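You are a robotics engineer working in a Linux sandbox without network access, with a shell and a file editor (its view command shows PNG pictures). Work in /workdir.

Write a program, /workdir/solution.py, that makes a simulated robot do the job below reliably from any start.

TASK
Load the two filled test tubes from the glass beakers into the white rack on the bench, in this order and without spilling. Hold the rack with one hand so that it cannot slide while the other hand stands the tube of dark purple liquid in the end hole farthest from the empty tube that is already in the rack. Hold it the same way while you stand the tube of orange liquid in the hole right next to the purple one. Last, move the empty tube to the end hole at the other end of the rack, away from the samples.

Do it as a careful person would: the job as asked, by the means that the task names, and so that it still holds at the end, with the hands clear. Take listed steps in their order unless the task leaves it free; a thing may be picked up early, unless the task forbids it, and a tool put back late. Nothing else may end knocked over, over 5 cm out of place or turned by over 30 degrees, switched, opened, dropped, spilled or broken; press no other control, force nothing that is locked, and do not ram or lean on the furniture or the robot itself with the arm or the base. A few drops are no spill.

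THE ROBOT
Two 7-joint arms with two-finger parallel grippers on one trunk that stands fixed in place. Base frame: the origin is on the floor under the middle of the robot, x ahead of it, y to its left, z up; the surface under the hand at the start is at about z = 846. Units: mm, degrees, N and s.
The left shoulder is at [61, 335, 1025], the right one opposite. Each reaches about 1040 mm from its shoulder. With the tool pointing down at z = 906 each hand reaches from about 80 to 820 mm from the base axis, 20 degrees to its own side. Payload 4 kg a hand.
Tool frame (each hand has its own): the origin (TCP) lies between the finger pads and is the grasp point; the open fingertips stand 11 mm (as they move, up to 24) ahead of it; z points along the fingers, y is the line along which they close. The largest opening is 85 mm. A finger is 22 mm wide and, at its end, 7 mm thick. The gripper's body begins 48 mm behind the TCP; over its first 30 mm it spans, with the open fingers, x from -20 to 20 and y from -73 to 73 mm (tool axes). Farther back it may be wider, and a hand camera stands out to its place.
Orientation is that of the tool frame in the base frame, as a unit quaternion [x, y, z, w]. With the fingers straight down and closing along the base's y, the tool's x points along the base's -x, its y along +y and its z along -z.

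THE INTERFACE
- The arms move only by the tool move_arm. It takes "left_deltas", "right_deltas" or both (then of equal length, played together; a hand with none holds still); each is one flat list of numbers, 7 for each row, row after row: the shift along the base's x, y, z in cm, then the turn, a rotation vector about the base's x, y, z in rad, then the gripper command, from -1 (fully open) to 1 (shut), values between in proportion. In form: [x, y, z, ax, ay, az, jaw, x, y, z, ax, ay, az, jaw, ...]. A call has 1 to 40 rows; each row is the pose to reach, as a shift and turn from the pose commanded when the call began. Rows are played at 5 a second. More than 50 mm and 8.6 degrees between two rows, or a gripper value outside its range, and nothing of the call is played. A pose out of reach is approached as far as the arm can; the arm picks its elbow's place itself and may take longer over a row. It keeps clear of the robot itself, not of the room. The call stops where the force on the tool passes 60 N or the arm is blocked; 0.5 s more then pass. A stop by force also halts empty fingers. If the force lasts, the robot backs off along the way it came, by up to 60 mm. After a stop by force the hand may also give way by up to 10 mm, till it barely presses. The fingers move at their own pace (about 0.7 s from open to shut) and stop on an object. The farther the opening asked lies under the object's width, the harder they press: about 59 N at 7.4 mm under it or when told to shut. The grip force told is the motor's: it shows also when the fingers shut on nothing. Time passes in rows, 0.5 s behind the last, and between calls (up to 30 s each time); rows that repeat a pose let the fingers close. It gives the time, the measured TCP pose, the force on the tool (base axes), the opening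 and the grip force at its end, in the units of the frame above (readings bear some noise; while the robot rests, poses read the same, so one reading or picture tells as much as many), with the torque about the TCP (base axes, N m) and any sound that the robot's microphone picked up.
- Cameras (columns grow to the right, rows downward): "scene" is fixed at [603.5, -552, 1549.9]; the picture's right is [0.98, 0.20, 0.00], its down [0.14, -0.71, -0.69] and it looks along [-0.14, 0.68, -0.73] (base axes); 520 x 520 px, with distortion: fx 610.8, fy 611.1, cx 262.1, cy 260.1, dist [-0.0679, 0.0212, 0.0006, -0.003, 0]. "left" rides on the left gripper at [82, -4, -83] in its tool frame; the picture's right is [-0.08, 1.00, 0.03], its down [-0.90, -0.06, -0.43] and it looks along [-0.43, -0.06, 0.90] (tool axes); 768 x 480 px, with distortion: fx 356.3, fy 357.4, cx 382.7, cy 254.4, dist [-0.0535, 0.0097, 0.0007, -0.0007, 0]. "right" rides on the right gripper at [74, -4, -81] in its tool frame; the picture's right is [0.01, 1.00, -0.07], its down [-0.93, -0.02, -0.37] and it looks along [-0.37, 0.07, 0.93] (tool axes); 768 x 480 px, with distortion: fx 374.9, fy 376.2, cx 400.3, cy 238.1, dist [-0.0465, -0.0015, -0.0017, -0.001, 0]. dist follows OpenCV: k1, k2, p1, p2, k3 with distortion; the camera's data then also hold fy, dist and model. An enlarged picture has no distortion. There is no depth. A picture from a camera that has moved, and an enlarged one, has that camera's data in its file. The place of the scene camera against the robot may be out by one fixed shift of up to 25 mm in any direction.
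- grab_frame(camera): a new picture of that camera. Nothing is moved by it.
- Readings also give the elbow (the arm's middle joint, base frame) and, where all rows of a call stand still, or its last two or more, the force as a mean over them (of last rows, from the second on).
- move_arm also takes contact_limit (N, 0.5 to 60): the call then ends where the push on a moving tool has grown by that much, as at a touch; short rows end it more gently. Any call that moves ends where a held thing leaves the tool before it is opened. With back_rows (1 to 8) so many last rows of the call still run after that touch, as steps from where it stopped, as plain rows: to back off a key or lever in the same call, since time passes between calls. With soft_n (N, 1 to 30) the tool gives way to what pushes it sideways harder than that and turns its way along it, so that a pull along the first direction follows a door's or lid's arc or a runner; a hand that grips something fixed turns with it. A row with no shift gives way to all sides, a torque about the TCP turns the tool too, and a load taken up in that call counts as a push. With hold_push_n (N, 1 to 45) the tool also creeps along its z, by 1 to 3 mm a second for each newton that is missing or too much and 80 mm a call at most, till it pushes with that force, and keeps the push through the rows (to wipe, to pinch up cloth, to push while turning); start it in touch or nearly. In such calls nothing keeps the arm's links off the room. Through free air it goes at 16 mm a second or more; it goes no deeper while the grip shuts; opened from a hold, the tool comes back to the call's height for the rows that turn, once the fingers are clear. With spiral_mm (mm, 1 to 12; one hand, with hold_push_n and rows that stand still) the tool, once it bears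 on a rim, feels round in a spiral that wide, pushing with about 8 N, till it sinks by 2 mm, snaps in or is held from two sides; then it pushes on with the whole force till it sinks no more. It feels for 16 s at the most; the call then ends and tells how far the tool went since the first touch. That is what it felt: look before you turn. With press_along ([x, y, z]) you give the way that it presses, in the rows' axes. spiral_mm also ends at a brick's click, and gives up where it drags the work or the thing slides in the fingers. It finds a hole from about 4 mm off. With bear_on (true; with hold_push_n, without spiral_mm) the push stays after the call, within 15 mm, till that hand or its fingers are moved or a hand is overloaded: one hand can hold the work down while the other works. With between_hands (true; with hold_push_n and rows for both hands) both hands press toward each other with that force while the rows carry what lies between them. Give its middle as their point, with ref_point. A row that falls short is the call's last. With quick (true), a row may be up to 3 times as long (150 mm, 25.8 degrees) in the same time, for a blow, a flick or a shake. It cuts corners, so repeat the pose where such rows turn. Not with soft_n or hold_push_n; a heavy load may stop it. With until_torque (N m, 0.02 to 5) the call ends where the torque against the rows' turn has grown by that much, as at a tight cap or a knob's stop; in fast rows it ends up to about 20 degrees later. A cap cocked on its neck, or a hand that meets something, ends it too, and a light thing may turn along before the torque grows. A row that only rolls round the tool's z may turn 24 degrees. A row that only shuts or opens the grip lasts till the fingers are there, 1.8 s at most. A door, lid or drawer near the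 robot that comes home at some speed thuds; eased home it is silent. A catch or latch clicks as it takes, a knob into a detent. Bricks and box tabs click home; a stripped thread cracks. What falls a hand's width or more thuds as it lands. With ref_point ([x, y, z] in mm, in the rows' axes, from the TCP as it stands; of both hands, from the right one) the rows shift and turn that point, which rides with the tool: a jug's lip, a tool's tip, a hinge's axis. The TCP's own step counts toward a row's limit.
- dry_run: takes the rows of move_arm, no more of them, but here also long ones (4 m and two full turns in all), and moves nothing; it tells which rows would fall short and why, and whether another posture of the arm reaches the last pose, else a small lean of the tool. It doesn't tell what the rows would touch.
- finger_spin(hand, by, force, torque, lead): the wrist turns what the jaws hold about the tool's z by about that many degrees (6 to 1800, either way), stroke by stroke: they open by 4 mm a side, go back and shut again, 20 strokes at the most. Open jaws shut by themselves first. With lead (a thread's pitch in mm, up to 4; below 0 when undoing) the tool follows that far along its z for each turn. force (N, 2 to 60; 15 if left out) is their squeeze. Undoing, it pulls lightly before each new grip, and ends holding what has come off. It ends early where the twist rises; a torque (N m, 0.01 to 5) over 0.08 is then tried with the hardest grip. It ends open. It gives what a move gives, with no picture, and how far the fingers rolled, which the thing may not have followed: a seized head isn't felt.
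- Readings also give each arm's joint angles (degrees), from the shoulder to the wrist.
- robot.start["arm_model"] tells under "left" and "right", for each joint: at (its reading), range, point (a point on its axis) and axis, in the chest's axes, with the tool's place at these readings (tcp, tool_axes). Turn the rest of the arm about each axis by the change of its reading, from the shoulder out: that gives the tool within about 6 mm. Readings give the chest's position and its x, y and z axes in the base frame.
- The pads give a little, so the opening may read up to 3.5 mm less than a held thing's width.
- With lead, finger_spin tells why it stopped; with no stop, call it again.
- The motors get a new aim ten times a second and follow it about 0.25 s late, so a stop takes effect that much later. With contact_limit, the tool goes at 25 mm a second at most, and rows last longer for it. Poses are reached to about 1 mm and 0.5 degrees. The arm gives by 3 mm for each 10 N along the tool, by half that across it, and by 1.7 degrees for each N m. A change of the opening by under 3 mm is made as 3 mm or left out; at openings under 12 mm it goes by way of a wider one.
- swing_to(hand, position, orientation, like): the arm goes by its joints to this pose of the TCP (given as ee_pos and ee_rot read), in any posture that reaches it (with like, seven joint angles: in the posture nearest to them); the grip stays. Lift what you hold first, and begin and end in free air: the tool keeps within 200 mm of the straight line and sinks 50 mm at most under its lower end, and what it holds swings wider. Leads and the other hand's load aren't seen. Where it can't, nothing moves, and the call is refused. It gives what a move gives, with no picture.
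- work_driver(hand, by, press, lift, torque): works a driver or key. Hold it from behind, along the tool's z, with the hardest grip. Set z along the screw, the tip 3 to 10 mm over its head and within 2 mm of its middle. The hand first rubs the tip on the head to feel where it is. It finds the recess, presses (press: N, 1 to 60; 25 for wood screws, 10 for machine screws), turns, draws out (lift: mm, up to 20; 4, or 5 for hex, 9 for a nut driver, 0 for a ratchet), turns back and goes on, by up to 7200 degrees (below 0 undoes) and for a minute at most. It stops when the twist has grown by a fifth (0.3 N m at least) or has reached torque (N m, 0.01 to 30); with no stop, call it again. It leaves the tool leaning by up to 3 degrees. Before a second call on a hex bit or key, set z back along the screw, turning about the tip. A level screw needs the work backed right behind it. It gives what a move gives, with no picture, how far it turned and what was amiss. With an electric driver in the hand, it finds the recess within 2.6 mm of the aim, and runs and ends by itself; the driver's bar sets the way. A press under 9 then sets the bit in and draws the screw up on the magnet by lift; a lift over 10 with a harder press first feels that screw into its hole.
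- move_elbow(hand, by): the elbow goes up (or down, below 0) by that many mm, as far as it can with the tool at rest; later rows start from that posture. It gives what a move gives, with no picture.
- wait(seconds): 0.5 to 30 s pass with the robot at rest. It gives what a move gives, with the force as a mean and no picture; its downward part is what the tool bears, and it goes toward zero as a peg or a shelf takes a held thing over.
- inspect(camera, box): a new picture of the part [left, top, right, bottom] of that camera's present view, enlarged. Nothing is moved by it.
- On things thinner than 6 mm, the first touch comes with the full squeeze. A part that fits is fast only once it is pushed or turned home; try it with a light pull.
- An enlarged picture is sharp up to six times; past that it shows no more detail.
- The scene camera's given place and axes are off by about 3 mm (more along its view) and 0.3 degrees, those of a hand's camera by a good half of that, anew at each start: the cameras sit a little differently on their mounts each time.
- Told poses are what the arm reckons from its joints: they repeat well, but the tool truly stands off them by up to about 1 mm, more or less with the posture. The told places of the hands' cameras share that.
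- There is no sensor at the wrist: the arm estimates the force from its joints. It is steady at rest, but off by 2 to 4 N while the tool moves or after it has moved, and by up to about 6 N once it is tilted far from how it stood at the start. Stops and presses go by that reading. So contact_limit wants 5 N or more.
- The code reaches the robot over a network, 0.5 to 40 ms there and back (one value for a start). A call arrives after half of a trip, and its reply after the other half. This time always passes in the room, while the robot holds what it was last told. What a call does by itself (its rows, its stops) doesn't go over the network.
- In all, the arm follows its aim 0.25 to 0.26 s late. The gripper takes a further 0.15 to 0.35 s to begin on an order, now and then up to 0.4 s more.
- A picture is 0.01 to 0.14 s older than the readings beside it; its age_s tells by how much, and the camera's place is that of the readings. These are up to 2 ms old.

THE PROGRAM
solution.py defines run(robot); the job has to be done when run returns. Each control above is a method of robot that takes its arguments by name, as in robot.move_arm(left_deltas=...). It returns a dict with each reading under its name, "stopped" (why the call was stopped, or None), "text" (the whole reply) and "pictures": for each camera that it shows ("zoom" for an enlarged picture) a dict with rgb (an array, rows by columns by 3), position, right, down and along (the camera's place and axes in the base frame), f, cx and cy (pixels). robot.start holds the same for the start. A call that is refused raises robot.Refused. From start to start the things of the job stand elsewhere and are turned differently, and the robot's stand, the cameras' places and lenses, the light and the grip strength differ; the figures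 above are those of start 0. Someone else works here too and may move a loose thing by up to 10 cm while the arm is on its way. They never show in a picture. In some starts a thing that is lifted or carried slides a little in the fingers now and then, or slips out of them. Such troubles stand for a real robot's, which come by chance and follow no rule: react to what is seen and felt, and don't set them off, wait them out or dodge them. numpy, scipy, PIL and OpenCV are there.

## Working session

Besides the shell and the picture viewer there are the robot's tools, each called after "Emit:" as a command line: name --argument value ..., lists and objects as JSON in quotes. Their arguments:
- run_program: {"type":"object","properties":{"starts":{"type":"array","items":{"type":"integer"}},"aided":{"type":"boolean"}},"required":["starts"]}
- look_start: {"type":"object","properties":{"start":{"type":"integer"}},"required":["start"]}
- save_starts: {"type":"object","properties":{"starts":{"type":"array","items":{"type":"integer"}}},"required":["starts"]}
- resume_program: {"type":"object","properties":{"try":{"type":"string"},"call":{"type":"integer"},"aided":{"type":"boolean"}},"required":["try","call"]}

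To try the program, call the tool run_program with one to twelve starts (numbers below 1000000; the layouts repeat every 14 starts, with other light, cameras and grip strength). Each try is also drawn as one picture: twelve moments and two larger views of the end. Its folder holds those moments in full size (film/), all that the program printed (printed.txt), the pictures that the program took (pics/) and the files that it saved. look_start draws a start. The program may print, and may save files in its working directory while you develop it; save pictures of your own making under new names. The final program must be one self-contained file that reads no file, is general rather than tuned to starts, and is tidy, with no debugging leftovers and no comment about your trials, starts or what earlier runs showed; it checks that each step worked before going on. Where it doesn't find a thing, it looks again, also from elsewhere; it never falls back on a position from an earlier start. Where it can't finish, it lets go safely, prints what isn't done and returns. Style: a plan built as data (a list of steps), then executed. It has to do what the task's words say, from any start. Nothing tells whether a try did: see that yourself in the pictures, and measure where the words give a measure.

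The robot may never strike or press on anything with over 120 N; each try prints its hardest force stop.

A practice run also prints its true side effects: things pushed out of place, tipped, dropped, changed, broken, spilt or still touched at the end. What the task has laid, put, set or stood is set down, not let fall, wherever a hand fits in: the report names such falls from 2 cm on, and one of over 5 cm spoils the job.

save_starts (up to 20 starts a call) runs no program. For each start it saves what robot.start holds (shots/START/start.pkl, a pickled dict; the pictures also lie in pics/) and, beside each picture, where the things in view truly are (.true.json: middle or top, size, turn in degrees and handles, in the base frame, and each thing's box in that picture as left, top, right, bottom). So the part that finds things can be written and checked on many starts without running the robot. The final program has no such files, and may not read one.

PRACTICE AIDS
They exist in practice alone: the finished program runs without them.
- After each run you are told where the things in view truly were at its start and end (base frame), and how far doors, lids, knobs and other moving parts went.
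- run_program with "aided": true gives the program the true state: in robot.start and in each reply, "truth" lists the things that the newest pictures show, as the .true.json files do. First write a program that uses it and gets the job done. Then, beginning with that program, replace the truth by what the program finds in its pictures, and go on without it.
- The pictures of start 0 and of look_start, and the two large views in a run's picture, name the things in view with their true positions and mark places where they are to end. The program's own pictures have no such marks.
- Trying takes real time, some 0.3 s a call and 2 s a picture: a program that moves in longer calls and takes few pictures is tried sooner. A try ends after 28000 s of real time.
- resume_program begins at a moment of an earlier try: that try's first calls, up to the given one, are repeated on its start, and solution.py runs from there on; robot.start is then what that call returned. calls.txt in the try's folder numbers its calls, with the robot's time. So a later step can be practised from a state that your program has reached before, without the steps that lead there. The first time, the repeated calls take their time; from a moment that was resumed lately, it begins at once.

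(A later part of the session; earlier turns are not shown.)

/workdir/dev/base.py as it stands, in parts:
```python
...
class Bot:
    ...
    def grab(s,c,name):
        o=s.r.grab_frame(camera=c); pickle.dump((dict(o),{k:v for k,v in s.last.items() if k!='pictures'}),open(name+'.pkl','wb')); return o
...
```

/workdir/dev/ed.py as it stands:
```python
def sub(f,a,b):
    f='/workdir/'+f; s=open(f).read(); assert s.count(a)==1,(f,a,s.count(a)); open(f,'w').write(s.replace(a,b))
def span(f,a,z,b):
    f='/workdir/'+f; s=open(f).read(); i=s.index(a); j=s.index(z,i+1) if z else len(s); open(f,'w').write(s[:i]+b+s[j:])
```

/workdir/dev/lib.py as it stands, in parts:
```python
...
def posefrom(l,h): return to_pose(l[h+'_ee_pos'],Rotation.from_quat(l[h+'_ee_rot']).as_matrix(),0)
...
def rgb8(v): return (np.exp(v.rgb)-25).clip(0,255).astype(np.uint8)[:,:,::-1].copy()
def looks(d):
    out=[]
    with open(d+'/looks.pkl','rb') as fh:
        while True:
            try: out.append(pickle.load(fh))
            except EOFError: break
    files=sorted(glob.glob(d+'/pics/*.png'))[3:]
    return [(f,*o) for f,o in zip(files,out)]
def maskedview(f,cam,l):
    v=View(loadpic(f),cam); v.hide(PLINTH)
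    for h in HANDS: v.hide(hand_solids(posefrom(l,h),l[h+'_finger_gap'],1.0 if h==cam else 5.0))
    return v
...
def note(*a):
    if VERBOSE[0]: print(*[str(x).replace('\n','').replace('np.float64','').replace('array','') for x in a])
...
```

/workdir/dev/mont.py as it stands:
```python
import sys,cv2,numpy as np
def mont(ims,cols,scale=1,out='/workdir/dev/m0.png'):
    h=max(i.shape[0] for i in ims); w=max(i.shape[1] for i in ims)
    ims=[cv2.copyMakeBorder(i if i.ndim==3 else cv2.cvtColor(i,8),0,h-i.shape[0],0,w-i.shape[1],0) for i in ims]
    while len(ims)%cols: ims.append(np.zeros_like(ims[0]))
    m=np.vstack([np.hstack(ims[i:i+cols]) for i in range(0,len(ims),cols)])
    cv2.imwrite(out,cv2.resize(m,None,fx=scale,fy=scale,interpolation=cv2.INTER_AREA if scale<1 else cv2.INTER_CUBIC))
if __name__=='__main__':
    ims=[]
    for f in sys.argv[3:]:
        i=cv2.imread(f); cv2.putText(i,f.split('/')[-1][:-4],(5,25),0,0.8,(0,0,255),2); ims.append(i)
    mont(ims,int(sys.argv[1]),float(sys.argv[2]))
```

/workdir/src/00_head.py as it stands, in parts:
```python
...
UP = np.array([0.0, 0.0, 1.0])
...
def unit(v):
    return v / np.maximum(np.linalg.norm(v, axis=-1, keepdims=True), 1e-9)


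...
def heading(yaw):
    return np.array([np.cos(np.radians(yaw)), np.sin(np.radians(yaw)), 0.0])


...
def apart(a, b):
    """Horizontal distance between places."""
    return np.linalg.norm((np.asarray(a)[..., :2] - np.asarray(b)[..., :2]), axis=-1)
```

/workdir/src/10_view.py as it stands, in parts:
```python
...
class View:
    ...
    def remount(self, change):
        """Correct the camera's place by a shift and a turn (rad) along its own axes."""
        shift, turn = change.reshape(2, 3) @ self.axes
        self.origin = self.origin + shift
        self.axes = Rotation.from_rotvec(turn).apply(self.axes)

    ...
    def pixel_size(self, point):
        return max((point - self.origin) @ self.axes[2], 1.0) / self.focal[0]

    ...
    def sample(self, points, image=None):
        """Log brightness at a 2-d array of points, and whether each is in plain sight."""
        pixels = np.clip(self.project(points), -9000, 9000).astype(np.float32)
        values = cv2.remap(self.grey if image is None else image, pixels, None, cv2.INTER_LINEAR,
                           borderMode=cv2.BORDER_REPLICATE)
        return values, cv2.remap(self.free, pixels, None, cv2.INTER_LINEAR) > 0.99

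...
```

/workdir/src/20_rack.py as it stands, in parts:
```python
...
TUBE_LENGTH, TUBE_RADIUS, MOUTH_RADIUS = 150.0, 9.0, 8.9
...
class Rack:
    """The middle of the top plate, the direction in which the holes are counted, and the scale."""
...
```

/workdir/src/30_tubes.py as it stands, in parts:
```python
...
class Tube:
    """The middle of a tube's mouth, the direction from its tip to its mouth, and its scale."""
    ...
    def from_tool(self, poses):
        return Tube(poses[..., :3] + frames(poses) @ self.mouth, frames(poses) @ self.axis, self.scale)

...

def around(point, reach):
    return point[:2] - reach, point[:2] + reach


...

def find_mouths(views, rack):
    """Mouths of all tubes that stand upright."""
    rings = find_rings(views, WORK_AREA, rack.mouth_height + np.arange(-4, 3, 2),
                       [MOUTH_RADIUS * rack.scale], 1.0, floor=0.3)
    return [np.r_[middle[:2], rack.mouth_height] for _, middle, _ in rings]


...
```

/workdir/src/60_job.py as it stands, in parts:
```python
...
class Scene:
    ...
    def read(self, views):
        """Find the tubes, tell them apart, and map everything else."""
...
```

```bash
cd /workdir/dev; python3 - <<'EOF'
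from ed import *
f='src/30_tubes.py'
span(f,'def around(','def find_mouths','''def crosswise(axis):
    """Two directions at right angles to an axis that is not level, and to each other."""
    first = unit(np.cross([0, 1, 0], axis))
    return np.array([first, np.cross(axis, first)])


def spread(directions, reach, step):
    """A grid of shifts along the given directions."""
    return np.array(list(product(np.arange(-reach, reach + 1e-6, step), repeat=len(directions)))) @ directions


def mouth_evidence(views, tube, shifts):
    """For each shift of a tube, how well the pictures show the dark ring of its mouth there, up to 1."""
    outward = np.array([heading(yaw)[:2] for yaw in range(0, 360, 10)]) @ crosswise(tube.axis)
    ring = tube.mouth + shifts[:, None] + MOUTH_RADIUS * tube.scale * outward
    total = count = 0
    for view in views:
        beside = max(1.5, 2 * view.pixel_size(tube.mouth)) * outward
        grey = cv2.GaussianBlur(view.grey, None, max(0.3 / view.pixel_size(tube.mouth), 0.5))
        (line, seen), (inner, _), (outer, _) = (view.sample(ring + off, grey) for off in (0, -beside, beside))
        total += (seen * np.tanh(np.maximum(np.minimum(inner, outer) - line, 0) / 0.25)).sum(axis=1)
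        count += seen.sum(axis=1)
    return total / np.maximum(count, 0.4 * len(outward) * len(views))


def sight_tube(views, tube, reach, directions=None):
    """The tube as pictures show it, shifted across its axis or along the given directions, or None."""
    shifts = spread(crosswise(tube.axis) if directions is None else directions, reach, 0.5)
    evidence = mouth_evidence(views, tube, shifts)
    note('ring',evidence.max(),shifts[evidence.argmax()])
    return replace(tube, mouth=tube.mouth + shifts[evidence.argmax()]) if evidence.max() > 0.35 else None


''')
EOF
cat > s9.py <<'EOF'
from lib import *
import re
for d in sorted(sum((glob.glob('/workdir/runs/'+a+'*') for a in sys.argv[1:]),[])):
    D=pickle.load(open(sorted(glob.glob(d+'/scene*.pkl'))[0],'rb')); r=Rack(*D['rack']); log=open(d+'/log.txt').read()
    free=[int(x) for x in re.findall(r'# (\d+) grab.*\n(?:mouth|placed)',log)]; free+=[int(x)-2 for x in re.findall(r'# (\d+) grab.*\nheld',log)]
    H={int(n):(np.array(a.split(','),float),np.array(b.split(','),float)) for n,a,b in re.findall(r'# (\d+) grab.*\nheld Tube\(mouth=\(\[(.*?)\]\), axis=\(\[(.*?)\]',log)}
    o1=[];o2=[];fl=[]
    for f,n,c,l,T in looks(d):
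        if n<30: continue
        p=posefrom(l,c); ts=sorted([t for t in T if t['name']=='test tube'],key=lambda t:apart(t['centre'],p))
        v=maskedview(f,c,l); v.remount(D['m'][c])
        if n in free:
            t=Tube(np.r_[ts[0]['centre'][:2],r.mouth_height],UP,r.scale); sh=spread(crosswise(UP),30,0.5); e=mouth_evidence([v],t,sh)
            o1.append('%.2f/%.0f'%(e.max(),np.linalg.norm(sh[e.argmax()]))); fl.append(e[np.linalg.norm(sh-sh[e.argmax()],axis=1)>5].max())
        elif 12<l[c+'_finger_gap']<21:
            if n in H: held=Tube(*H[n],r.scale); o2.append('|')
            t=held.from_tool(p); dirs=np.array([heading(p[3]),UP]); sh=spread(dirs,15,0.5); e=mouth_evidence([v],t,sh); b=dirs@sh[e.argmax()]
            o2.append('%.2f(%.1f,%.1f)'%(e.max(),*b))
    print(d[-7:],*o1,'false',np.sort(fl)[-3:],'\n   ',*o2)
EOF
python3 s9.py 009
```

```text
start10 0.80/2 0.93/2 0.74/1 0.88/2 0.82/3 0.87/2 0.89/2 0.80/2 0.52/1 false [0.43 0.53 0.71] 
    | 0.84(0.5,2.0) 0.92(0.0,0.0) 0.99(0.0,-0.5) | 0.54(-4.5,-6.0) 0.56(-4.0,-5.5) 0.57(-5.5,-7.0) | 0.73(2.0,4.5) 0.47(1.0,3.0) 0.51(-6.0,-15.0)
start12 0.75/1 0.77/2 0.63/1 0.97/1 0.93/1 0.97/2 0.82/2 0.96/2 0.78/2 false [0.35 0.35 0.66] 
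    | 0.54(14.5,15.0) 0.53(11.5,-1.0) 0.68(-7.5,-13.5) | 0.70(0.0,1.0) 0.68(0.0,3.5) 0.67(-2.0,5.0) | 0.99(0.5,-2.0) 0.98(0.0,-4.5) 0.99(-0.5,-3.0)
start13 0.91/1 0.92/1 0.51/2 0.88/2 0.91/2 0.72/2 0.88/1 0.95/1 0.92/1 false [0.36 0.48 0.57] 
    | 0.62(-3.0,-6.5) 0.60(-3.0,-6.5) 0.12(0.5,4.5) | 0.57(-5.0,-8.0) 0.59(-5.5,-8.5) 0.11(12.5,-11.5) | 0.88(0.0,-2.5) 0.77(-0.5,-3.0) 0.89(0.0,-2.0)
start14 0.90/0 0.77/0 0.91/1 0.88/0 0.83/0 0.94/1 0.96/0 0.86/1 0.96/2 false [0.46 0.46 0.77] 
    | 0.74(0.0,1.0) 0.64(1.0,3.0) 0.68(2.0,4.5) | 0.56(-1.5,-3.0) 0.52(1.5,1.5) 0.40(-5.0,-8.5) | 0.66(1.0,2.5) 0.73(1.5,3.5) 0.76(1.0,2.0)
start15 0.76/1 0.92/2 0.67/1 0.92/1 0.93/1 0.89/2 0.94/1 0.66/1 0.89/1 false [0.4  0.4  0.42] 
    | 0.90(1.0,-1.0) 0.99(0.5,-3.0) 0.83(0.5,-2.0) | 0.59(-1.5,-3.0) 0.59(-4.0,-7.5) 0.64(-2.0,-4.0) | 0.70(0.5,0.0) 0.46(-5.0,-14.0) 0.63(1.5,2.5)
start19 0.75/1 0.91/1 0.73/2 0.86/2 0.91/2 0.86/1 0.87/1 0.87/1 0.92/1 false [0.36 0.53 0.77] 
    | 0.66(-0.5,-2.5) 0.68(0.0,-1.0) 0.55(0.5,0.5) | 0.48(-7.5,-13.5) 0.43(-8.0,-14.0) 0.56(-9.0,-15.0) | 0.54(0.5,2.5) 0.53(2.0,6.0) 0.52(2.0,5.5)
_start6 0.99/0 0.92/1 0.98/0 0.94/1 0.84/0 0.94/2 0.90/0 0.83/1 0.95/2 false [0.5  0.53 0.82] 
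    | 0.76(1.0,2.5) 0.75(1.0,2.0) 0.65(0.0,2.5) | 0.57(0.5,1.0) 0.54(0.0,1.0) 0.44(-8.0,-10.0) | 0.80(0.0,0.5) 0.66(-1.0,-0.5) 0.59(-2.5,-4.0)
_start7 0.81/0 0.92/1 0.79/1 0.95/1 0.81/1 0.98/1 0.89/2 0.80/2 0.96/2 false [0.42 0.49 0.89] 
    | 0.88(-0.5,-1.0) 0.89(0.0,0.0) 0.96(-0.5,-2.0) | 0.48(-1.5,-2.5) 0.50(-1.5,-3.0) 0.41(-9.0,-14.5) | 0.88(-0.5,0.0) 0.78(0.5,2.0) 0.63(0.0,1.5)
_start8 0.91/1 0.83/1 0.92/2 0.78/2 0.91/1 0.91/2 0.92/1 0.91/1 0.90/4 false [0.41 0.6  0.74] 
    | 0.64(-1.5,-2.0) 0.61(-1.0,-1.5) 0.51(-3.5,-5.0) | 0.48(-6.5,-10.5) 0.44(-0.5,-0.5) 0.49(-9.0,-14.0) | 0.61(0.0,1.0) 0.58(-0.5,0.0) 0.76(0.5,2.0)
```

```bash
cd /workdir/dev; cat > s10.py <<'EOF'
from lib import *
import re
rows=[]
for d in sorted(sum((glob.glob('/workdir/runs/'+a+'*') for a in sys.argv[1:]),[])):
    D=pickle.load(open(sorted(glob.glob(d+'/scene*.pkl'))[0],'rb')); r=Rack(*D['rack']); log=open(d+'/log.txt').read(); row=[]
    H={int(n):(np.array(a.split(','),float),np.array(b.split(','),float)) for n,a,b in re.findall(r'# (\d+) grab.*\nheld Tube\(mouth=\(\[(.*?)\]\), axis=\(\[(.*?)\]',log)}
    for f,n,c,l,T in looks(d):
        if n>30 and 12<l[c+'_finger_gap']<21:
            p=posefrom(l,c); v=maskedview(f,c,l); v.remount(D['m'][c])
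            if n in H: held=Tube(*H[n],r.scale)
            t=held.from_tool(p); a,b=np.meshgrid(np.linspace(26,-16,200),np.linspace(15,-15,143),indexing='ij')
            im,seen=v.sample(t.mouth+a[...,None]*heading(p[3])+b[...,None]*heading(p[3]+90),rgb8(v))
            im[cv2.Canny(seen.astype(np.uint8)*255,50,100)>0]=(0,0,255); row.append(im)
    rows.append(np.hstack(row))
cv2.imwrite('m0.png',np.vstack(rows))
EOF
python3 s10.py 009_start13 009_start12 009_start19 009_start8
```

```text
(no output)
```

View /workdir/dev/m0.png

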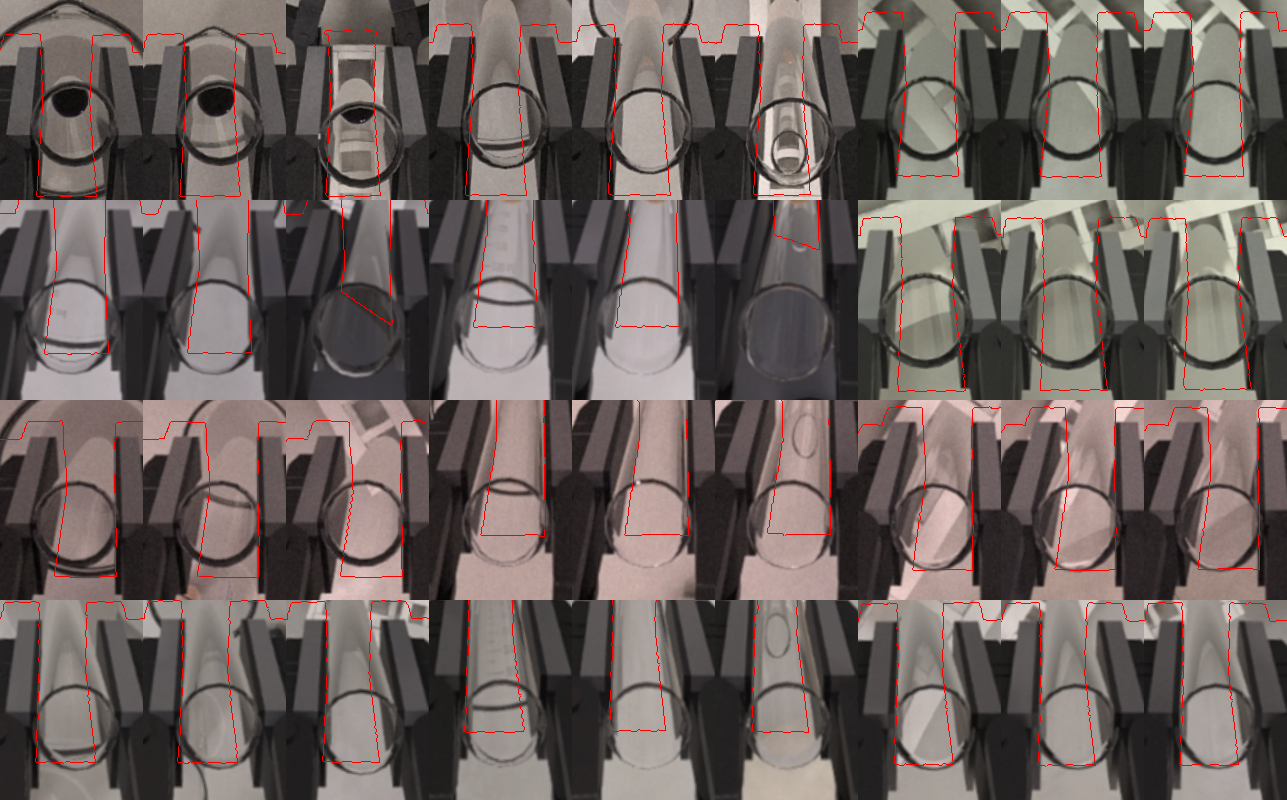

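```bash
cd /workdir && wc -l src/*.py && cat src/00_head.py src/05_body.py src/10_view.py
```

```text
   49 src/00_head.py
  160 src/05_body.py
  108 src/10_view.py
  196 src/20_rack.py
  152 src/30_tubes.py
  186 src/40_plan.py
  108 src/50_robot.py
  334 src/60_job.py
 1293 total
"""Load two filled test tubes into a held rack, then move the empty tube to the far end.

Lengths are in mm, angles in degrees unless noted, and places in the robot's base frame.
"""
from dataclasses import dataclass, replace
from functools import cached_property, lru_cache
from itertools import product

import cv2
import numpy as np
from scipy import ndimage
from scipy.optimize import least_squares
from scipy.spatial.transform import Rotation

UP = np.array([0.0, 0.0, 1.0])
HANDS = ("left", "right")
SIDE = {"left": 1, "right": -1}
OTHER = {"left": "right", "right": "left"}


class Setback(Exception):
    """A step did not work, but may after a fresh look."""


class GiveUp(Exception):
    """The job cannot be finished."""


def unit(v):
    return v / np.maximum(np.linalg.norm(v, axis=-1, keepdims=True), 1e-9)


def wrap(angle):
    return (angle + 180.0) % 360.0 - 180.0


def heading(yaw):
    return np.array([np.cos(np.radians(yaw)), np.sin(np.radians(yaw)), 0.0])


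def bearing(v):
    return float(np.degrees(np.arctan2(v[1], v[0])))


def apart(a, b):
    """Horizontal distance between places."""
    return np.linalg.norm((np.asarray(a)[..., :2] - np.asarray(b)[..., :2]), axis=-1)


# ---------------------------------------------------------------- the robot's shape and reach
# A pose is [x, y, z, yaw, tilt, roll] of the TCP. The hand camera stands out toward yaw, and
# tilt swings the fingers from straight down toward that side. A ball is [x, y, z, radius].

FULL_GAP = 85.0
PAD_LENGTH = 37.5
FINGERS_DOWN = np.diag([1.0, -1.0, -1.0])
READY_JOINTS = [0.0, 0.0, 0.0, 85.0, 0.0, 80.0, 0.0]
TRUNK = np.array([[20, 0, z, 45] for z in range(900, 1700, 60)]
                 + [[85, y, 850, 65] for y in range(-420, 421, 60)], float)


def frames(poses):
    """Tool axes, as matrix columns, of one pose or many."""
    poses = np.asarray(poses, float)
    angles = poses[..., 3:].reshape(-1, 3) * [1, -1, 1]
    turned = Rotation.from_euler("ZYX", angles, degrees=True).as_matrix() @ FINGERS_DOWN
    return turned.reshape(poses.shape[:-1] + (3, 3))


def to_pose(position, frame, near_yaw):
    yaw, pitch, roll = Rotation.from_matrix(frame @ FINGERS_DOWN).as_euler("ZYX", degrees=True)
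    return np.array([*position, near_yaw + wrap(yaw - near_yaw), -pitch, roll])


def shifted(pose, by):
    return pose + np.r_[by, 0, 0, 0]


def at_height(pose, z):
    pose = np.array(pose, float)
    pose[..., 2] = z
    return pose


def fingertip(gap):
    """How far the fingertips stand ahead of the TCP at an opening."""
    return float(np.interp(gap, [20, 46, 65, 85], [24.3, 22.0, 18.0, 11.0]))


def hand_boxes(gap):
    """The hand as boxes [low corner, high corner] in the tool frame."""
    half, tip = gap / 2, fingertip(gap)
    span = max(66, half + 32)
    finger = np.array([[[-11, half, tip - PAD_LENGTH], [11, half + 7.5, tip]],
                       [[-9, half + 7, tip - 45], [9, half + 14, tip - 6]],
                       [[-14, half + 1, tip - 62], [14, half + 32, tip - 39]]])
    body = np.array([[[-20, -half - 14, -85], [20, half + 14, tip - 62]],
                     [[-14, -span, -95], [14, span, tip - 66]],
                     [[-20, -43, -105], [20, 43, -50]],
                     [[-39, -39, -260], [39, 39, -103]],
                     [[-57, -24, -121], [-30, 24, -83]],
                     [[35, -48, -167], [81, 48, -137]],
                     [[35, -14, -128], [70, 14, -100]],
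                     [[60, -22, -120], [101, 22, -79]]])
    return np.concatenate([finger, np.sort(finger * [1, -1, 1], axis=1), body])


def hand_solids(pose, gap, margin):
    """Corner points of each of the hand's boxes, in the base frame."""
    boxes = hand_boxes(gap) + np.array([[-margin], [margin]])
    return [np.array(list(product(*box.T))) @ frames(pose).T + pose[:3] for box in boxes]


def hand_balls(pose, gap):
    balls = []
    for low, high in hand_boxes(gap):
        radius = (high - low).min() / 2
        counts = np.ceil((high - low - 2 * radius) / max(1.2 * radius, 12)).astype(int) + 1
        axes = [np.linspace(a + radius, b - radius, n) for a, b, n in zip(low, high, counts)]
        balls += [[*centre, 1.15 * radius] for centre in product(*axes)]
    balls = np.array(balls)
    return np.c_[balls[:, :3] @ frames(pose).T + pose[:3], balls[:, 3]]


def string_of_balls(start, end, radius, count):
    centres = np.linspace(start, end, count, axis=-2)
    return np.concatenate([centres, np.full(centres.shape[:-1] + (1,), radius)], axis=-1)


def hand_room(poses, gap, balls):
    """For each pose, the least distance from the hand to the balls."""
    boxes = hand_boxes(gap).astype(np.float32)
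    middle, half = boxes.mean(axis=1), (boxes[:, 1] - boxes[:, 0]) / 2
    room = []
    for pose, frame in zip(poses, frames(poses)):
        local = ((balls[:, :3] - pose[:3]) @ frame).astype(np.float32)
        near = (np.abs(local - [22, 0, -118]) < [150, 145, 215] + balls[:, 3:]).all(axis=1)
        out = np.abs(local[near, None] - middle) - half
        distance = np.linalg.norm(np.maximum(out, 0), axis=-1) + np.minimum(out.max(axis=-1), 0)
        room.append((distance - balls[near, 3:]).min(initial=70.0))
    return np.array(room)


def ball_room(groups, balls):
    """For each group of balls, its least distance to the other balls."""
    a, b = groups[..., :3], balls[:, :3]
    square = (a * a).sum(-1)[..., None] + (b * b).sum(-1) - 2 * a @ b.T
    distance = np.sqrt(np.maximum(square, 0)) - groups[..., 3:] - balls[:, 3]
    return distance.min(axis=(-1, -2), initial=70.0)


class Arm:
    """Predicts an arm's joints along a path of the tool, with the elbow kept up."""

    def __init__(self, start, hand):
        model = start["arm_model"][hand]
        chest, axes = np.array(start["chest position"]), np.array(start["chest axes"])
        self.zero = np.array(model["at"])
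        self.axes = unit(np.array(model["axis"])) @ axes
        self.points = np.array(list(model["point"]) + [model["tcp"]]) @ axes + chest
        self.tool = (np.array(model["tool_axes"]) @ axes).T
        self.limits = np.array(model["range"], float)
        self.limits[[3, 5], 0] = 12  # a nearly straight elbow or wrist follows poorly
        self.shoulder = self.points[1]

    def forward(self, joints):
        """Points on the joint axes and the TCP, the joint axes, and the tool frame."""
        turn = np.broadcast_to(np.eye(3), (len(joints), 3, 3))
        points, axes = [np.tile(self.points[0], (len(joints), 1))], []
        for i, angle in enumerate(np.radians(joints - self.zero).T):
            axes.append(turn @ self.axes[i])
            turn = turn @ Rotation.from_rotvec(angle[:, None] * self.axes[i]).as_matrix()
            points.append(points[-1] + turn @ (self.points[i + 1] - self.points[i]))
        return np.stack(points, axis=1), np.stack(axes, axis=1), turn @ self.tool

    def follow(self, paths):
        """Joints along paths [path, step, pose], and each step's margin to the joints' ends."""
        joints, steps = np.tile(READY_JOINTS, (len(paths), 1)), paths.shape[1]
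        points, _, tool = self.forward(joints[:1])
        lead_in = np.linspace(to_pose(points[0, 7], tool[0], 0), paths[:, 0], 10, axis=1)
        arm_roll = np.broadcast_to(np.eye(7)[:, 2:3], (len(paths), 7, 1))
        track, margins = [], []
        for poses in np.hstack([lead_in, paths]).transpose(1, 0, 2):
            wanted = frames(poses)
            for _ in range(3):
                points, axes, tool = self.forward(joints)
                twist = Rotation.from_matrix(wanted @ tool.transpose(0, 2, 1)).as_rotvec()
                error = np.c_[poses[:, :3] - points[:, 7], 300 * twist, -300 * np.radians(joints[:, 2])]
                rates = np.dstack([np.cross(axes, points[:, 7:] - points[:, :7]), 300 * axes, 300 * arm_roll])
                pull = np.linalg.solve(rates.transpose(0, 2, 1) @ rates + 50 * np.eye(7), error[..., None])
                joints = joints + np.clip(np.degrees(rates @ pull)[..., 0], -25, 25)
            margin = np.minimum(joints - self.limits[:, 0], self.limits[:, 1] - joints).min(axis=1)
            margins.append(np.where(np.linalg.norm(error, axis=1) < 4, margin, np.minimum(margin, -10)))
            track.append(joints)
        return np.stack(track[-steps:], axis=1), np.stack(margins[-steps:], axis=1)

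    def elbow_lean(self, joints):
        """How far the elbow lies beside the upright plane through shoulder and wrist."""
        elbow, wrist = self.forward(joints[None])[0][0, [3, 5]] - self.points[0]
        return abs(elbow @ unit(np.cross(UP, wrist)))

    def balls(self, joints):
        """Upper arm, forearm and wrist as balls, for each set of joint angles."""
        points = self.forward(np.atleast_2d(joints))[0]
        return np.concatenate([string_of_balls(points[:, 2], points[:, 3], 55, 4),
                               string_of_balls(points[:, 3], points[:, 5], 50, 7),
                               string_of_balls(points[:, 5], points[:, 6], 44, 4)[:, 1:3]], axis=1)


# ---------------------------------------------------------------- pictures

LEVEL_FOCAL = 330.0
LEVEL_HALF = 520


class View:
    """A picture with its camera model and a mask of the pixels that the robot does not hide."""

    def __init__(self, picture, camera):
        self.camera = camera
        self.rgb = np.log(np.asarray(picture["rgb"], np.float32) + 25.0)
        self.grey = self.rgb.mean(axis=2)
        self.origin = np.array(picture["position"], float)
        self.axes = np.array([picture["right"], picture["down"], picture["along"]], float)
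        self.focal = np.array([picture["f"], picture.get("fy", picture["f"])], float)
        self.centre = np.array([picture["cx"], picture["cy"]], float)
        self.dist = np.array(picture.get("dist", np.zeros(5)), float)
        self.free = np.ones(self.grey.shape, np.float32)

    def remount(self, change):
        """Correct the camera's place by a shift and a turn (rad) along its own axes."""
        shift, turn = change.reshape(2, 3) @ self.axes
        self.origin = self.origin + shift
        self.axes = Rotation.from_rotvec(turn).apply(self.axes)

    def project(self, points):
        """Pixel places of points; those outside the lens's field land far off the picture."""
        local = (points - self.origin) @ self.axes.T
        depth = np.maximum(local[..., 2], 1e-3)
        x, y = np.clip(local[..., 0] / depth, -30, 30), np.clip(local[..., 1] / depth, -30, 30)
        fade = np.minimum(1.0, 3.0 / np.maximum(x * x + y * y, 1e-9))
        xx, yy, xy = x * x * fade, y * y * fade, x * y * fade
        r2 = xx + yy
        k1, k2, p1, p2, k3 = self.dist
        gain = 1 + r2 * (k1 + r2 * (k2 + r2 * k3))
        bent = np.stack([x * gain + 2 * p1 * xy + p2 * (r2 + 2 * xx),
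                         y * gain + 2 * p2 * xy + p1 * (r2 + 2 * yy)], axis=-1)
        return bent * self.focal + self.centre

    def pixel_size(self, point):
        return max((point - self.origin) @ self.axes[2], 1.0) / self.focal[0]

    def slant(self, point):
        """Angle between the line of sight to a point and straight down."""
        return np.degrees(np.arctan2(apart(point, self.origin), self.origin[2] - point[2]))

    def sample(self, points, image=None):
        """Log brightness at a 2-d array of points, and whether each is in plain sight."""
        pixels = np.clip(self.project(points), -9000, 9000).astype(np.float32)
        values = cv2.remap(self.grey if image is None else image, pixels, None, cv2.INTER_LINEAR,
                           borderMode=cv2.BORDER_REPLICATE)
        return values, cv2.remap(self.free, pixels, None, cv2.INTER_LINEAR) > 0.99

    def sees(self, points):
        return self.sample(np.atleast_2d(points)[None])[1][0]

    def hide(self, solids):
        """Mask convex solids, each given by points on its outside."""
        for points in solids:
            depth = (points - self.origin) @ self.axes[2]
            if depth.mean() > 25:
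                pixels = self.project(points[depth > 5]).astype(np.int32)
                cv2.fillConvexPoly(self.free, cv2.convexHull(pixels), 0.0)

    @cached_property
    def lines(self):
        """Dark lines as seen straight down from the camera: doubled direction (2) and sight (1)."""
        reach = np.full(2, LEVEL_HALF)
        grey, seen = self.sample(self.origin + level_grid(-reach, reach, -LEVEL_FOCAL, 1))
        xx, xy, yy = (ndimage.gaussian_filter(grey, 1.3, order) for order in ((2, 0), (1, 1), (0, 2)))
        spread = np.hypot(xx - yy, 2 * xy) + 1e-9
        depth = np.clip(xx + yy, 0, spread)
        noise = max(4 * np.median(spread[seen]) if seen.any() else 0, 0.007)
        seen = ndimage.minimum_filter(seen, 7)
        weight = seen * depth ** 2 / (depth ** 2 + noise ** 2) / spread
        return np.dstack([(xx - yy) * weight, 2 * xy * weight, seen]).astype(np.float32)

    def lines_on(self, grid):
        """The dark lines, cast onto a horizontal grid."""
        zoom = LEVEL_FOCAL / max(self.origin[2] - grid[0, 0, 2], 1.0)
        step = zoom * (grid[1, 0, 0] - grid[0, 0, 0])
        row, column = zoom * (grid[0, 0, :2] - self.origin[:2]) + LEVEL_HALF
        return cv2.warpAffine(self.lines, np.array([[step, 0, column], [0, step, row]]), grid.shape[1::-1],
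                              flags=cv2.INTER_LINEAR | cv2.WARP_INVERSE_MAP)


def level_grid(low, high, z, step):
    """Points of a horizontal grid, indexed [x, y]."""
    x, y = np.meshgrid(np.arange(low[0], high[0], step), np.arange(low[1], high[1], step), indexing="ij")
    return np.stack([x, y, np.full(x.shape, float(z))], axis=-1)


def peaks(score, floor, size, most):
    """Indices of the highest local maxima of a score map."""
    found = np.argwhere((score > floor) & (score == cv2.dilate(score, np.ones((size, size)))))
    return sorted(map(tuple, found), key=lambda index: -score[index])[:most]


def crest(profiles, offsets):
    """Place and height of the maximum of each profile, between its samples."""
    rows = np.arange(len(profiles))
    at = profiles[:, 1:-1].argmax(axis=1) + 1
    before, top, after = profiles[rows, at - 1], profiles[rows, at], profiles[rows, at + 1]
    part = np.clip(0.5 * (after - before) / np.maximum(2 * top - before - after, 1e-9), -1, 1)
    return offsets[at] + part * (offsets[1] - offsets[0]), top
```

```bash
cd /workdir && cat src/20_rack.py src/30_tubes.py
```

```text
# ---------------------------------------------------------------- the rack
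# Proportions of the rack and the tubes; their common scale is measured at each start.

RACK_LENGTH, RACK_WIDTH, RACK_HEIGHT, RACK_FLOOR = 168.0, 44.0, 75.0, 4.0
HOLES, PITCH, HOLE_WIDTH, PLATE, WALL = 6, 26.0, 21.0, 3.0, 4.0
TUBE_LENGTH, TUBE_RADIUS, MOUTH_RADIUS = 150.0, 9.0, 8.9
LIQUID_RADIUS, LIQUID_HEIGHT = 7.6, 65.0
WORK_AREA = (np.array([190.0, -540.0]), np.array([860.0, 560.0]))


@dataclass(frozen=True)
class Rack:
    """The middle of the top plate, the direction in which the holes are counted, and the scale."""

    x: float
    y: float
    z: float
    yaw: float
    scale: float

    @property
    def top(self):
        return np.array([self.x, self.y, self.z])

    @property
    def axes(self):
        return np.array([heading(self.yaw), heading(self.yaw + 90), UP])

    @property
    def bench(self):
        return self.z - RACK_HEIGHT * self.scale

    @property
    def mouth_height(self):
        """Height of the mouth of a tube that stands upright."""
        return self.bench + (RACK_FLOOR + TUBE_LENGTH) * self.scale

    def place(self, local):
        return self.top + self.scale * np.asarray(local, float) @ self.axes

    def local(self, points):
        return (points - self.top) @ self.axes.T / self.scale

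    def hole(self, index):
        return self.place([(index - (HOLES - 1) / 2) * PITCH, 0, 0])

    def covers(self, points, margin):
        return (np.abs(self.local(points)[..., :2]) < np.array([RACK_LENGTH, RACK_WIDTH]) / 2 + margin).all(-1)

    def balls(self):
        local = list(product(np.linspace(-76, 76, 13), (-14, 0, 14), (-8, -37, -67)))
        return np.c_[self.place(local), np.full(len(local), 9 * self.scale)]


@lru_cache
def plate_edges():
    """Points on the edges of the top plate, and the directions that lead off the plate there."""
    points, normals = [], []
    for normal in np.array([[1, 0, 0], [-1, 0, 0], [0, 1, 0], [0, -1, 0]], float):
        along = np.cross(UP, normal)
        row = [[(hole - (HOLES - 1) / 2) * PITCH, 0, 0] - normal * HOLE_WIDTH / 2 + along * offset
               for hole in range(HOLES) for offset in (-7.5, -2.5, 2.5, 7.5)]
        half = np.array([RACK_LENGTH, RACK_WIDTH, 0]) / 2
        row += [half * (normal + along * part) for part in np.linspace(-0.9, 0.9, 18 if normal[1] else 8)]
        points += row
        normals += [normal] * len(row)
    return np.array(points), np.array(normals)


@lru_cache(maxsize=1)
def plate_spectra(shape, step):
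    """Spectra of the top plate's outline at every third degree, for grids of this shape and step."""
    x, y = np.meshgrid(*[np.arange(-100, 100.01, 0.5)] * 2, indexing="ij")
    holes = (np.abs(x % PITCH - PITCH / 2) < HOLE_WIDTH / 2) & (np.abs(y) < HOLE_WIDTH / 2)
    plate = (np.abs(x) < RACK_LENGTH / 2) & (np.abs(y) < RACK_WIDTH / 2)
    plate = 0.5 * plate - (holes & (np.abs(x) < HOLES * PITCH / 2))
    plate = ndimage.gaussian_filter(plate.astype(np.float32), step)
    spectra = {}
    for yaw in range(0, 180, 3):
        turn = cv2.getRotationMatrix2D((200, 200), yaw, 0.5 / step)
        turn[:, 2] += np.array(shape[::-1]) // 2 - 200
        spectra[yaw] = cv2.dft(np.fft.ifftshift(cv2.warpAffine(plate, turn, shape[::-1])))
    return spectra


def plate_match(view, z, scale):
    """The best match of the top plate at a given height and scale: (score, rack)."""
    step, shape = 2.5, (320, 512)
    low = np.mean(WORK_AREA, axis=0) - np.array(shape) * step * scale / 2
    grid = level_grid(low, low + (np.array(shape) - 0.5) * step * scale, z, step * scale)
    grey, seen = view.sample(grid, cv2.GaussianBlur(view.grey, None, 0.8))
    slope = np.array(np.gradient(grey)) * ndimage.minimum_filter(seen, 3)
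    slope /= np.hypot(*slope) + 0.03
    spectrum = cv2.dft(-np.gradient(slope[0], axis=0) - np.gradient(slope[1], axis=1))
    matches = []
    for yaw, plate in plate_spectra(shape, step).items():
        score = cv2.idft(cv2.mulSpectrums(spectrum, plate, 0, conjB=True), flags=cv2.DFT_SCALE)
        _, best, _, (column, row) = cv2.minMaxLoc(score)
        matches.append((best, Rack(*grid[row, column], yaw, scale)))
    return max(matches, key=lambda match: match[0])


def rack_evidence(view, rack):
    """How well a picture bears a rack out, up to 1."""
    points, normals = plate_edges()
    reach = np.clip(1.5 * view.pixel_size(rack.top), 1.5, 2.5) * np.array([-1, 1])
    grey, seen = view.sample(rack.place(points[:, None] + normals[:, None] * reach[:, None]))
    seen = seen.all(axis=1)
    return (np.tanh((grey[:, 0] - grey[:, 1]) / 0.06) * seen).sum() / max(seen.sum(), 50)


def edge_planes(view, rack, reach):
    """Plate edges that a picture shows: points on the rack, and normals of the planes of sight."""
    local, normals = plate_edges()
    points, outward = rack.place(local), normals @ rack.axes
    pixel = view.pixel_size(rack.top)
    offsets = np.arange(-reach - pixel, reach + pixel + 1e-6, np.clip(pixel / 2, 0.15, 0.4))
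    grey, seen = view.sample(points[:, None] + outward[:, None] * offsets[:, None])
    found, strength = crest(-ndimage.gaussian_filter1d(grey, 1.5, axis=1, order=1, mode="nearest"), offsets)
    sight = view.origin - points
    wall = PLATE * (sight * outward).sum(axis=1) / np.maximum(sight[:, 2], 1)
    clear = seen.all(axis=1) & (wall < 0.5) & (strength * pixel / (offsets[1] - offsets[0]) > 0.012)
    planes = unit(np.cross(sight - outward * found[:, None], np.cross(UP, outward)))
    return local[clear], planes[clear]


def fit_rack(view, rack, free):
    """Move a rack's free values until its edges lie on those in a picture."""
    for reach in (3.0, 2.0, 1.2):
        local, planes = edge_planes(view, rack, reach)
        before = np.array([getattr(rack, name) for name in free], float)

        def misfit(change):
            trial = replace(rack, **dict(zip(free, before + change)))
            return np.r_[((trial.place(local) - view.origin) * planes).sum(axis=1), 0.02 * change]

        best = least_squares(misfit, np.zeros(len(free)), loss="cauchy", f_scale=0.4 * reach)
        rack = replace(rack, **dict(zip(free, before + best.x)))
    return rack


def sight_rack(view, rack, reach=9):
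    """The rack as one picture shows it near where it is expected, or None."""
    shifts = np.arange(-reach, reach + 1, 3)
    near = [replace(rack, x=rack.x + x, y=rack.y + y) for x, y in product(shifts, shifts)]
    rack = fit_rack(view, max(near, key=lambda trial: rack_evidence(view, trial)), ("x", "y", "yaw"))
    return rack if rack_evidence(view, rack) > 0.62 else None


def search_rack(view, heights, scale):
    """The rack anywhere in one picture, at one of the given heights, or None."""
    _, guess = max((plate_match(view, z, scale) for z in heights), key=lambda match: match[0])
    free = ("x", "y", "yaw", "z")[:3 + (len(heights) > 1)]
    fits = [fit_rack(view, Rack(*guess.place([holes * PITCH, 0, 0]), guess.yaw, scale), free)
            for holes in (0, -1, 1)]
    rack = max(fits, key=lambda trial: rack_evidence(view, trial))
    whole = view.sees(rack.place(plate_edges()[0])).mean() > 0.9
    return rack if whole and rack_evidence(view, rack) > 0.7 else None


def cross_sightings(first, second):
    """The rack on which two (view, rack) sightings from different places agree, or None."""
    (view_a, a), (view_b, b) = first, second
    sights = np.array([(a.top - view_a.origin) / a.scale, (view_b.origin - b.top) / b.scale]).T
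    baseline = view_b.origin - view_a.origin
    scales = np.linalg.lstsq(sights, baseline, rcond=None)[0]
    if (np.linalg.norm(baseline) > 100 and np.linalg.norm(sights @ scales - baseline) < 14
            and abs(scales[0] - scales[1]) < 0.035 and abs(wrap(2 * (a.yaw - b.yaw))) < 8):
        middle = (view_a.origin + view_b.origin + sights @ (scales * [1, -1])) / 2
        return Rack(*middle, a.yaw, scales.mean())
    return None


def adjust_rack(views, rack):
    """Fit the rack to many pictures, along with a shift and turn of each hand camera on its mount."""
    sightings = [(view, sight_rack(view, rack)) for view in views]
    sightings = [(view, *edge_planes(view, seen, 1.2)) for view, seen in sightings if seen]
    spread = np.r_[[1.8] * 3, [0.003] * 3]
    before = np.array([rack.x, rack.y, rack.z, rack.yaw, rack.scale])

    def unpack(values):
        mounts = dict(zip(HANDS, values[5:].reshape(2, 6) * spread))
        return Rack(*(before + values[:5] * [1, 1, 1, 1, 0.01])), mounts

    def misfit(values):
        trial, mounts = unpack(values)
        errors = [0.01 * values[:5], np.repeat(values[5:], 25) / 5]
        for view, local, planes in sightings:
            shift, turn = mounts[view.camera].reshape(2, 3) @ view.axes
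            errors.append(0.5 * ((trial.place(local) - view.origin - shift)
                                 * (planes + np.cross(turn, planes))).sum(axis=1))
        return np.concatenate(errors)

    return unpack(least_squares(misfit, np.zeros(17), loss="soft_l1", f_scale=0.4).x)


# ---------------------------------------------------------------- tubes, beakers and other things

@dataclass(frozen=True)
class Tube:
    """The middle of a tube's mouth, the direction from its tip to its mouth, and its scale."""

    mouth: np.ndarray
    axis: np.ndarray
    scale: float

    @property
    def tip(self):
        return self.mouth - self.axis * TUBE_LENGTH * self.scale

    def in_tool(self, pose):
        return Tube((self.mouth - pose[:3]) @ frames(pose), self.axis @ frames(pose), self.scale)

    def from_tool(self, poses):
        return Tube(poses[..., :3] + frames(poses) @ self.mouth, frames(poses) @ self.axis, self.scale)

    def balls(self, count=16):
        radius = TUBE_RADIUS * self.scale
        return string_of_balls(self.tip + self.axis * radius, self.mouth - self.axis * 3, radius + 0.5, count)


@dataclass(frozen=True)
class Beaker:
    rim: np.ndarray
    radius: float

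    def balls(self):
        ring = self.rim + self.radius * np.array([heading(yaw) for yaw in range(0, 360, 12)])
        wall = np.concatenate([ring, ring[::2] - 30 * UP, ring[::2] - 60 * UP])
        return np.c_[wall, np.full(len(wall), 2.0)]


def ring_scores(field, radius, step, doubt):
    """How well summed dark lines form a ring about each point of their grid, up to 1."""
    span = np.arange(-int(radius / step) - 3, int(radius / step) + 4) * step
    x, y = np.meshgrid(span, span, indexing="ij")
    band = np.exp(-0.5 * ((np.hypot(x, y) - radius) / max(0.5 * step, 0.35)) ** 2)
    angle, band = 2 * np.arctan2(y, x), band / band.sum()
    cosine, sine, sight = (cv2.filter2D(field[..., i], -1, kernel, borderType=cv2.BORDER_CONSTANT)
                           for i, kernel in enumerate((band * np.cos(angle), band * np.sin(angle), band)))
    return (cosine + sine) / (sight + doubt)


def find_rings(views, area, heights, radii, step, floor):
    """Level rings that the pictures agree on, best first: (score, middle, radius)."""
    found = []
    for z in heights:
        grid = level_grid(*area, z, step)
        field = sum(view.lines_on(grid) for view in views)
        for radius in radii:
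            score = ring_scores(field, radius, step, doubt=0.15 * len(views))
            found += [(score[index], grid[index], radius) for index in peaks(score, floor, 7, 10)]
    rings = []
    for ring in sorted(found, key=lambda ring: -ring[0]):
        if all(apart(ring[1], other[1]) > 1.7 * ring[2] for other in rings):
            rings.append(ring)
    return rings


def crosswise(axis):
    """Two directions at right angles to an axis that is not level, and to each other."""
    first = unit(np.cross([0, 1, 0], axis))
    return np.array([first, np.cross(axis, first)])


def spread(directions, reach, step):
    """A grid of shifts along the given directions."""
    return np.array(list(product(np.arange(-reach, reach + 1e-6, step), repeat=len(directions)))) @ directions


def mouth_evidence(views, tube, shifts):
    """For each shift of a tube, how well the pictures show the dark ring of its mouth there, up to 1."""
    outward = np.array([heading(yaw)[:2] for yaw in range(0, 360, 10)]) @ crosswise(tube.axis)
    ring = tube.mouth + shifts[:, None] + MOUTH_RADIUS * tube.scale * outward
    total = count = 0
    for view in views:
        beside = max(1.5, 2 * view.pixel_size(tube.mouth)) * outward
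        grey = cv2.GaussianBlur(view.grey, None, max(0.3 / view.pixel_size(tube.mouth), 0.5))
        (line, seen), (inner, _), (outer, _) = (view.sample(ring + off, grey) for off in (0, -beside, beside))
        total += (seen * np.tanh(np.maximum(np.minimum(inner, outer) - line, 0) / 0.25)).sum(axis=1)
        count += seen.sum(axis=1)
    return total / np.maximum(count, 0.4 * len(outward) * len(views))


def sight_tube(views, tube, reach, directions=None):
    """The tube as pictures show it, shifted across its axis or along the given directions, or None."""
    shifts = spread(crosswise(tube.axis) if directions is None else directions, reach, 0.5)
    evidence = mouth_evidence(views, tube, shifts)
    note('ring',evidence.max(),shifts[evidence.argmax()])
    return replace(tube, mouth=tube.mouth + shifts[evidence.argmax()]) if evidence.max() > 0.35 else None


def find_mouths(views, rack):
    """Mouths of all tubes that stand upright."""
    rings = find_rings(views, WORK_AREA, rack.mouth_height + np.arange(-4, 3, 2),
                       [MOUTH_RADIUS * rack.scale], 1.0, floor=0.3)
    return [np.r_[middle[:2], rack.mouth_height] for _, middle, _ in rings]


def find_beakers(views, rack):
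    rings = find_rings(views, WORK_AREA, rack.bench + np.arange(76, 121, 4), np.arange(26, 45, 2), 2.5, 0.3)
    return [Beaker(middle, radius) for _, middle, radius in rings]


def liquid_tint(views, tube):
    """How much darker the foot of a tube is than what lies beside it, in log red, green and blue."""
    tints = []
    column = tube.tip + np.linspace(12, LIQUID_HEIGHT - 10, 12)[:, None] * tube.axis * tube.scale
    for view in views:
        across = np.cross(tube.axis, unit(column[6] - view.origin))
        colours, seen = view.sample(column[:, None] + np.outer([-3, 0, 3, -14, 14], unit(across)), view.rgb)
        if seen.all() and np.linalg.norm(across) > 0.35:
            tints.append(np.median(colours[:, 3:], axis=(0, 1)) - np.median(colours[:, :3], axis=(0, 1)))
    return np.median(tints, axis=0) if tints else np.zeros(3)


def liquid_name(tint):
    """Orange takes much more blue than red out of the light; dark purple takes much of every colour."""
    if tint[2] - tint[0] > 0.22:
        return "orange"
    return "purple" if tint.min() > 0.17 else None


def find_clutter(views, rack, beakers):
    """Everything else that stands on the bench, as columns of balls under edges that the pictures agree on."""
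    grid = level_grid(*WORK_AREA, 0, 1.5)
    tops = np.zeros(grid.shape[:2], np.float32)
    for height in range(32, 320, 3):
        grid[..., 2] = rack.bench + height
        field = cv2.GaussianBlur(sum(view.lines_on(grid) for view in views), None, 0.6)
        lines = field[..., :2] / (field[..., 2:] + 1.5)
        edge = (np.hypot(lines[..., 0], lines[..., 1]) > 0.33) & (field[..., 2] > 2.5)
        lines *= edge[..., None]
        mean = cv2.blur(np.dstack([lines, np.hypot(lines[..., 0], lines[..., 1])]), (21, 21))
        tops[edge & (mean[..., 2] - np.hypot(mean[..., 0], mean[..., 1]) > 0.015)] = height
    tops[rack.covers(grid, 12)] = 0
    for beaker in beakers:
        tops[apart(grid, beaker.rim) < beaker.radius + 12] = 0
    edges = np.c_[grid[tops > 0][:, :2], rack.bench + tops[tops > 0]]
    edges = edges[np.argsort(-edges[:, 2])]
    balls = []
    for drop in [2, 12] + list(range(30, 300, 24)):
        radius = min(4 + drop / 7, 16)
        highest = np.unique(edges[:, :2] // (1.8 * radius), axis=0, return_index=True)[1]
        balls += [[x, y, z - drop, radius] for x, y, z in edges[highest] if z - drop > rack.bench + 25]
    return np.array(balls).reshape(-1, 4)
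```

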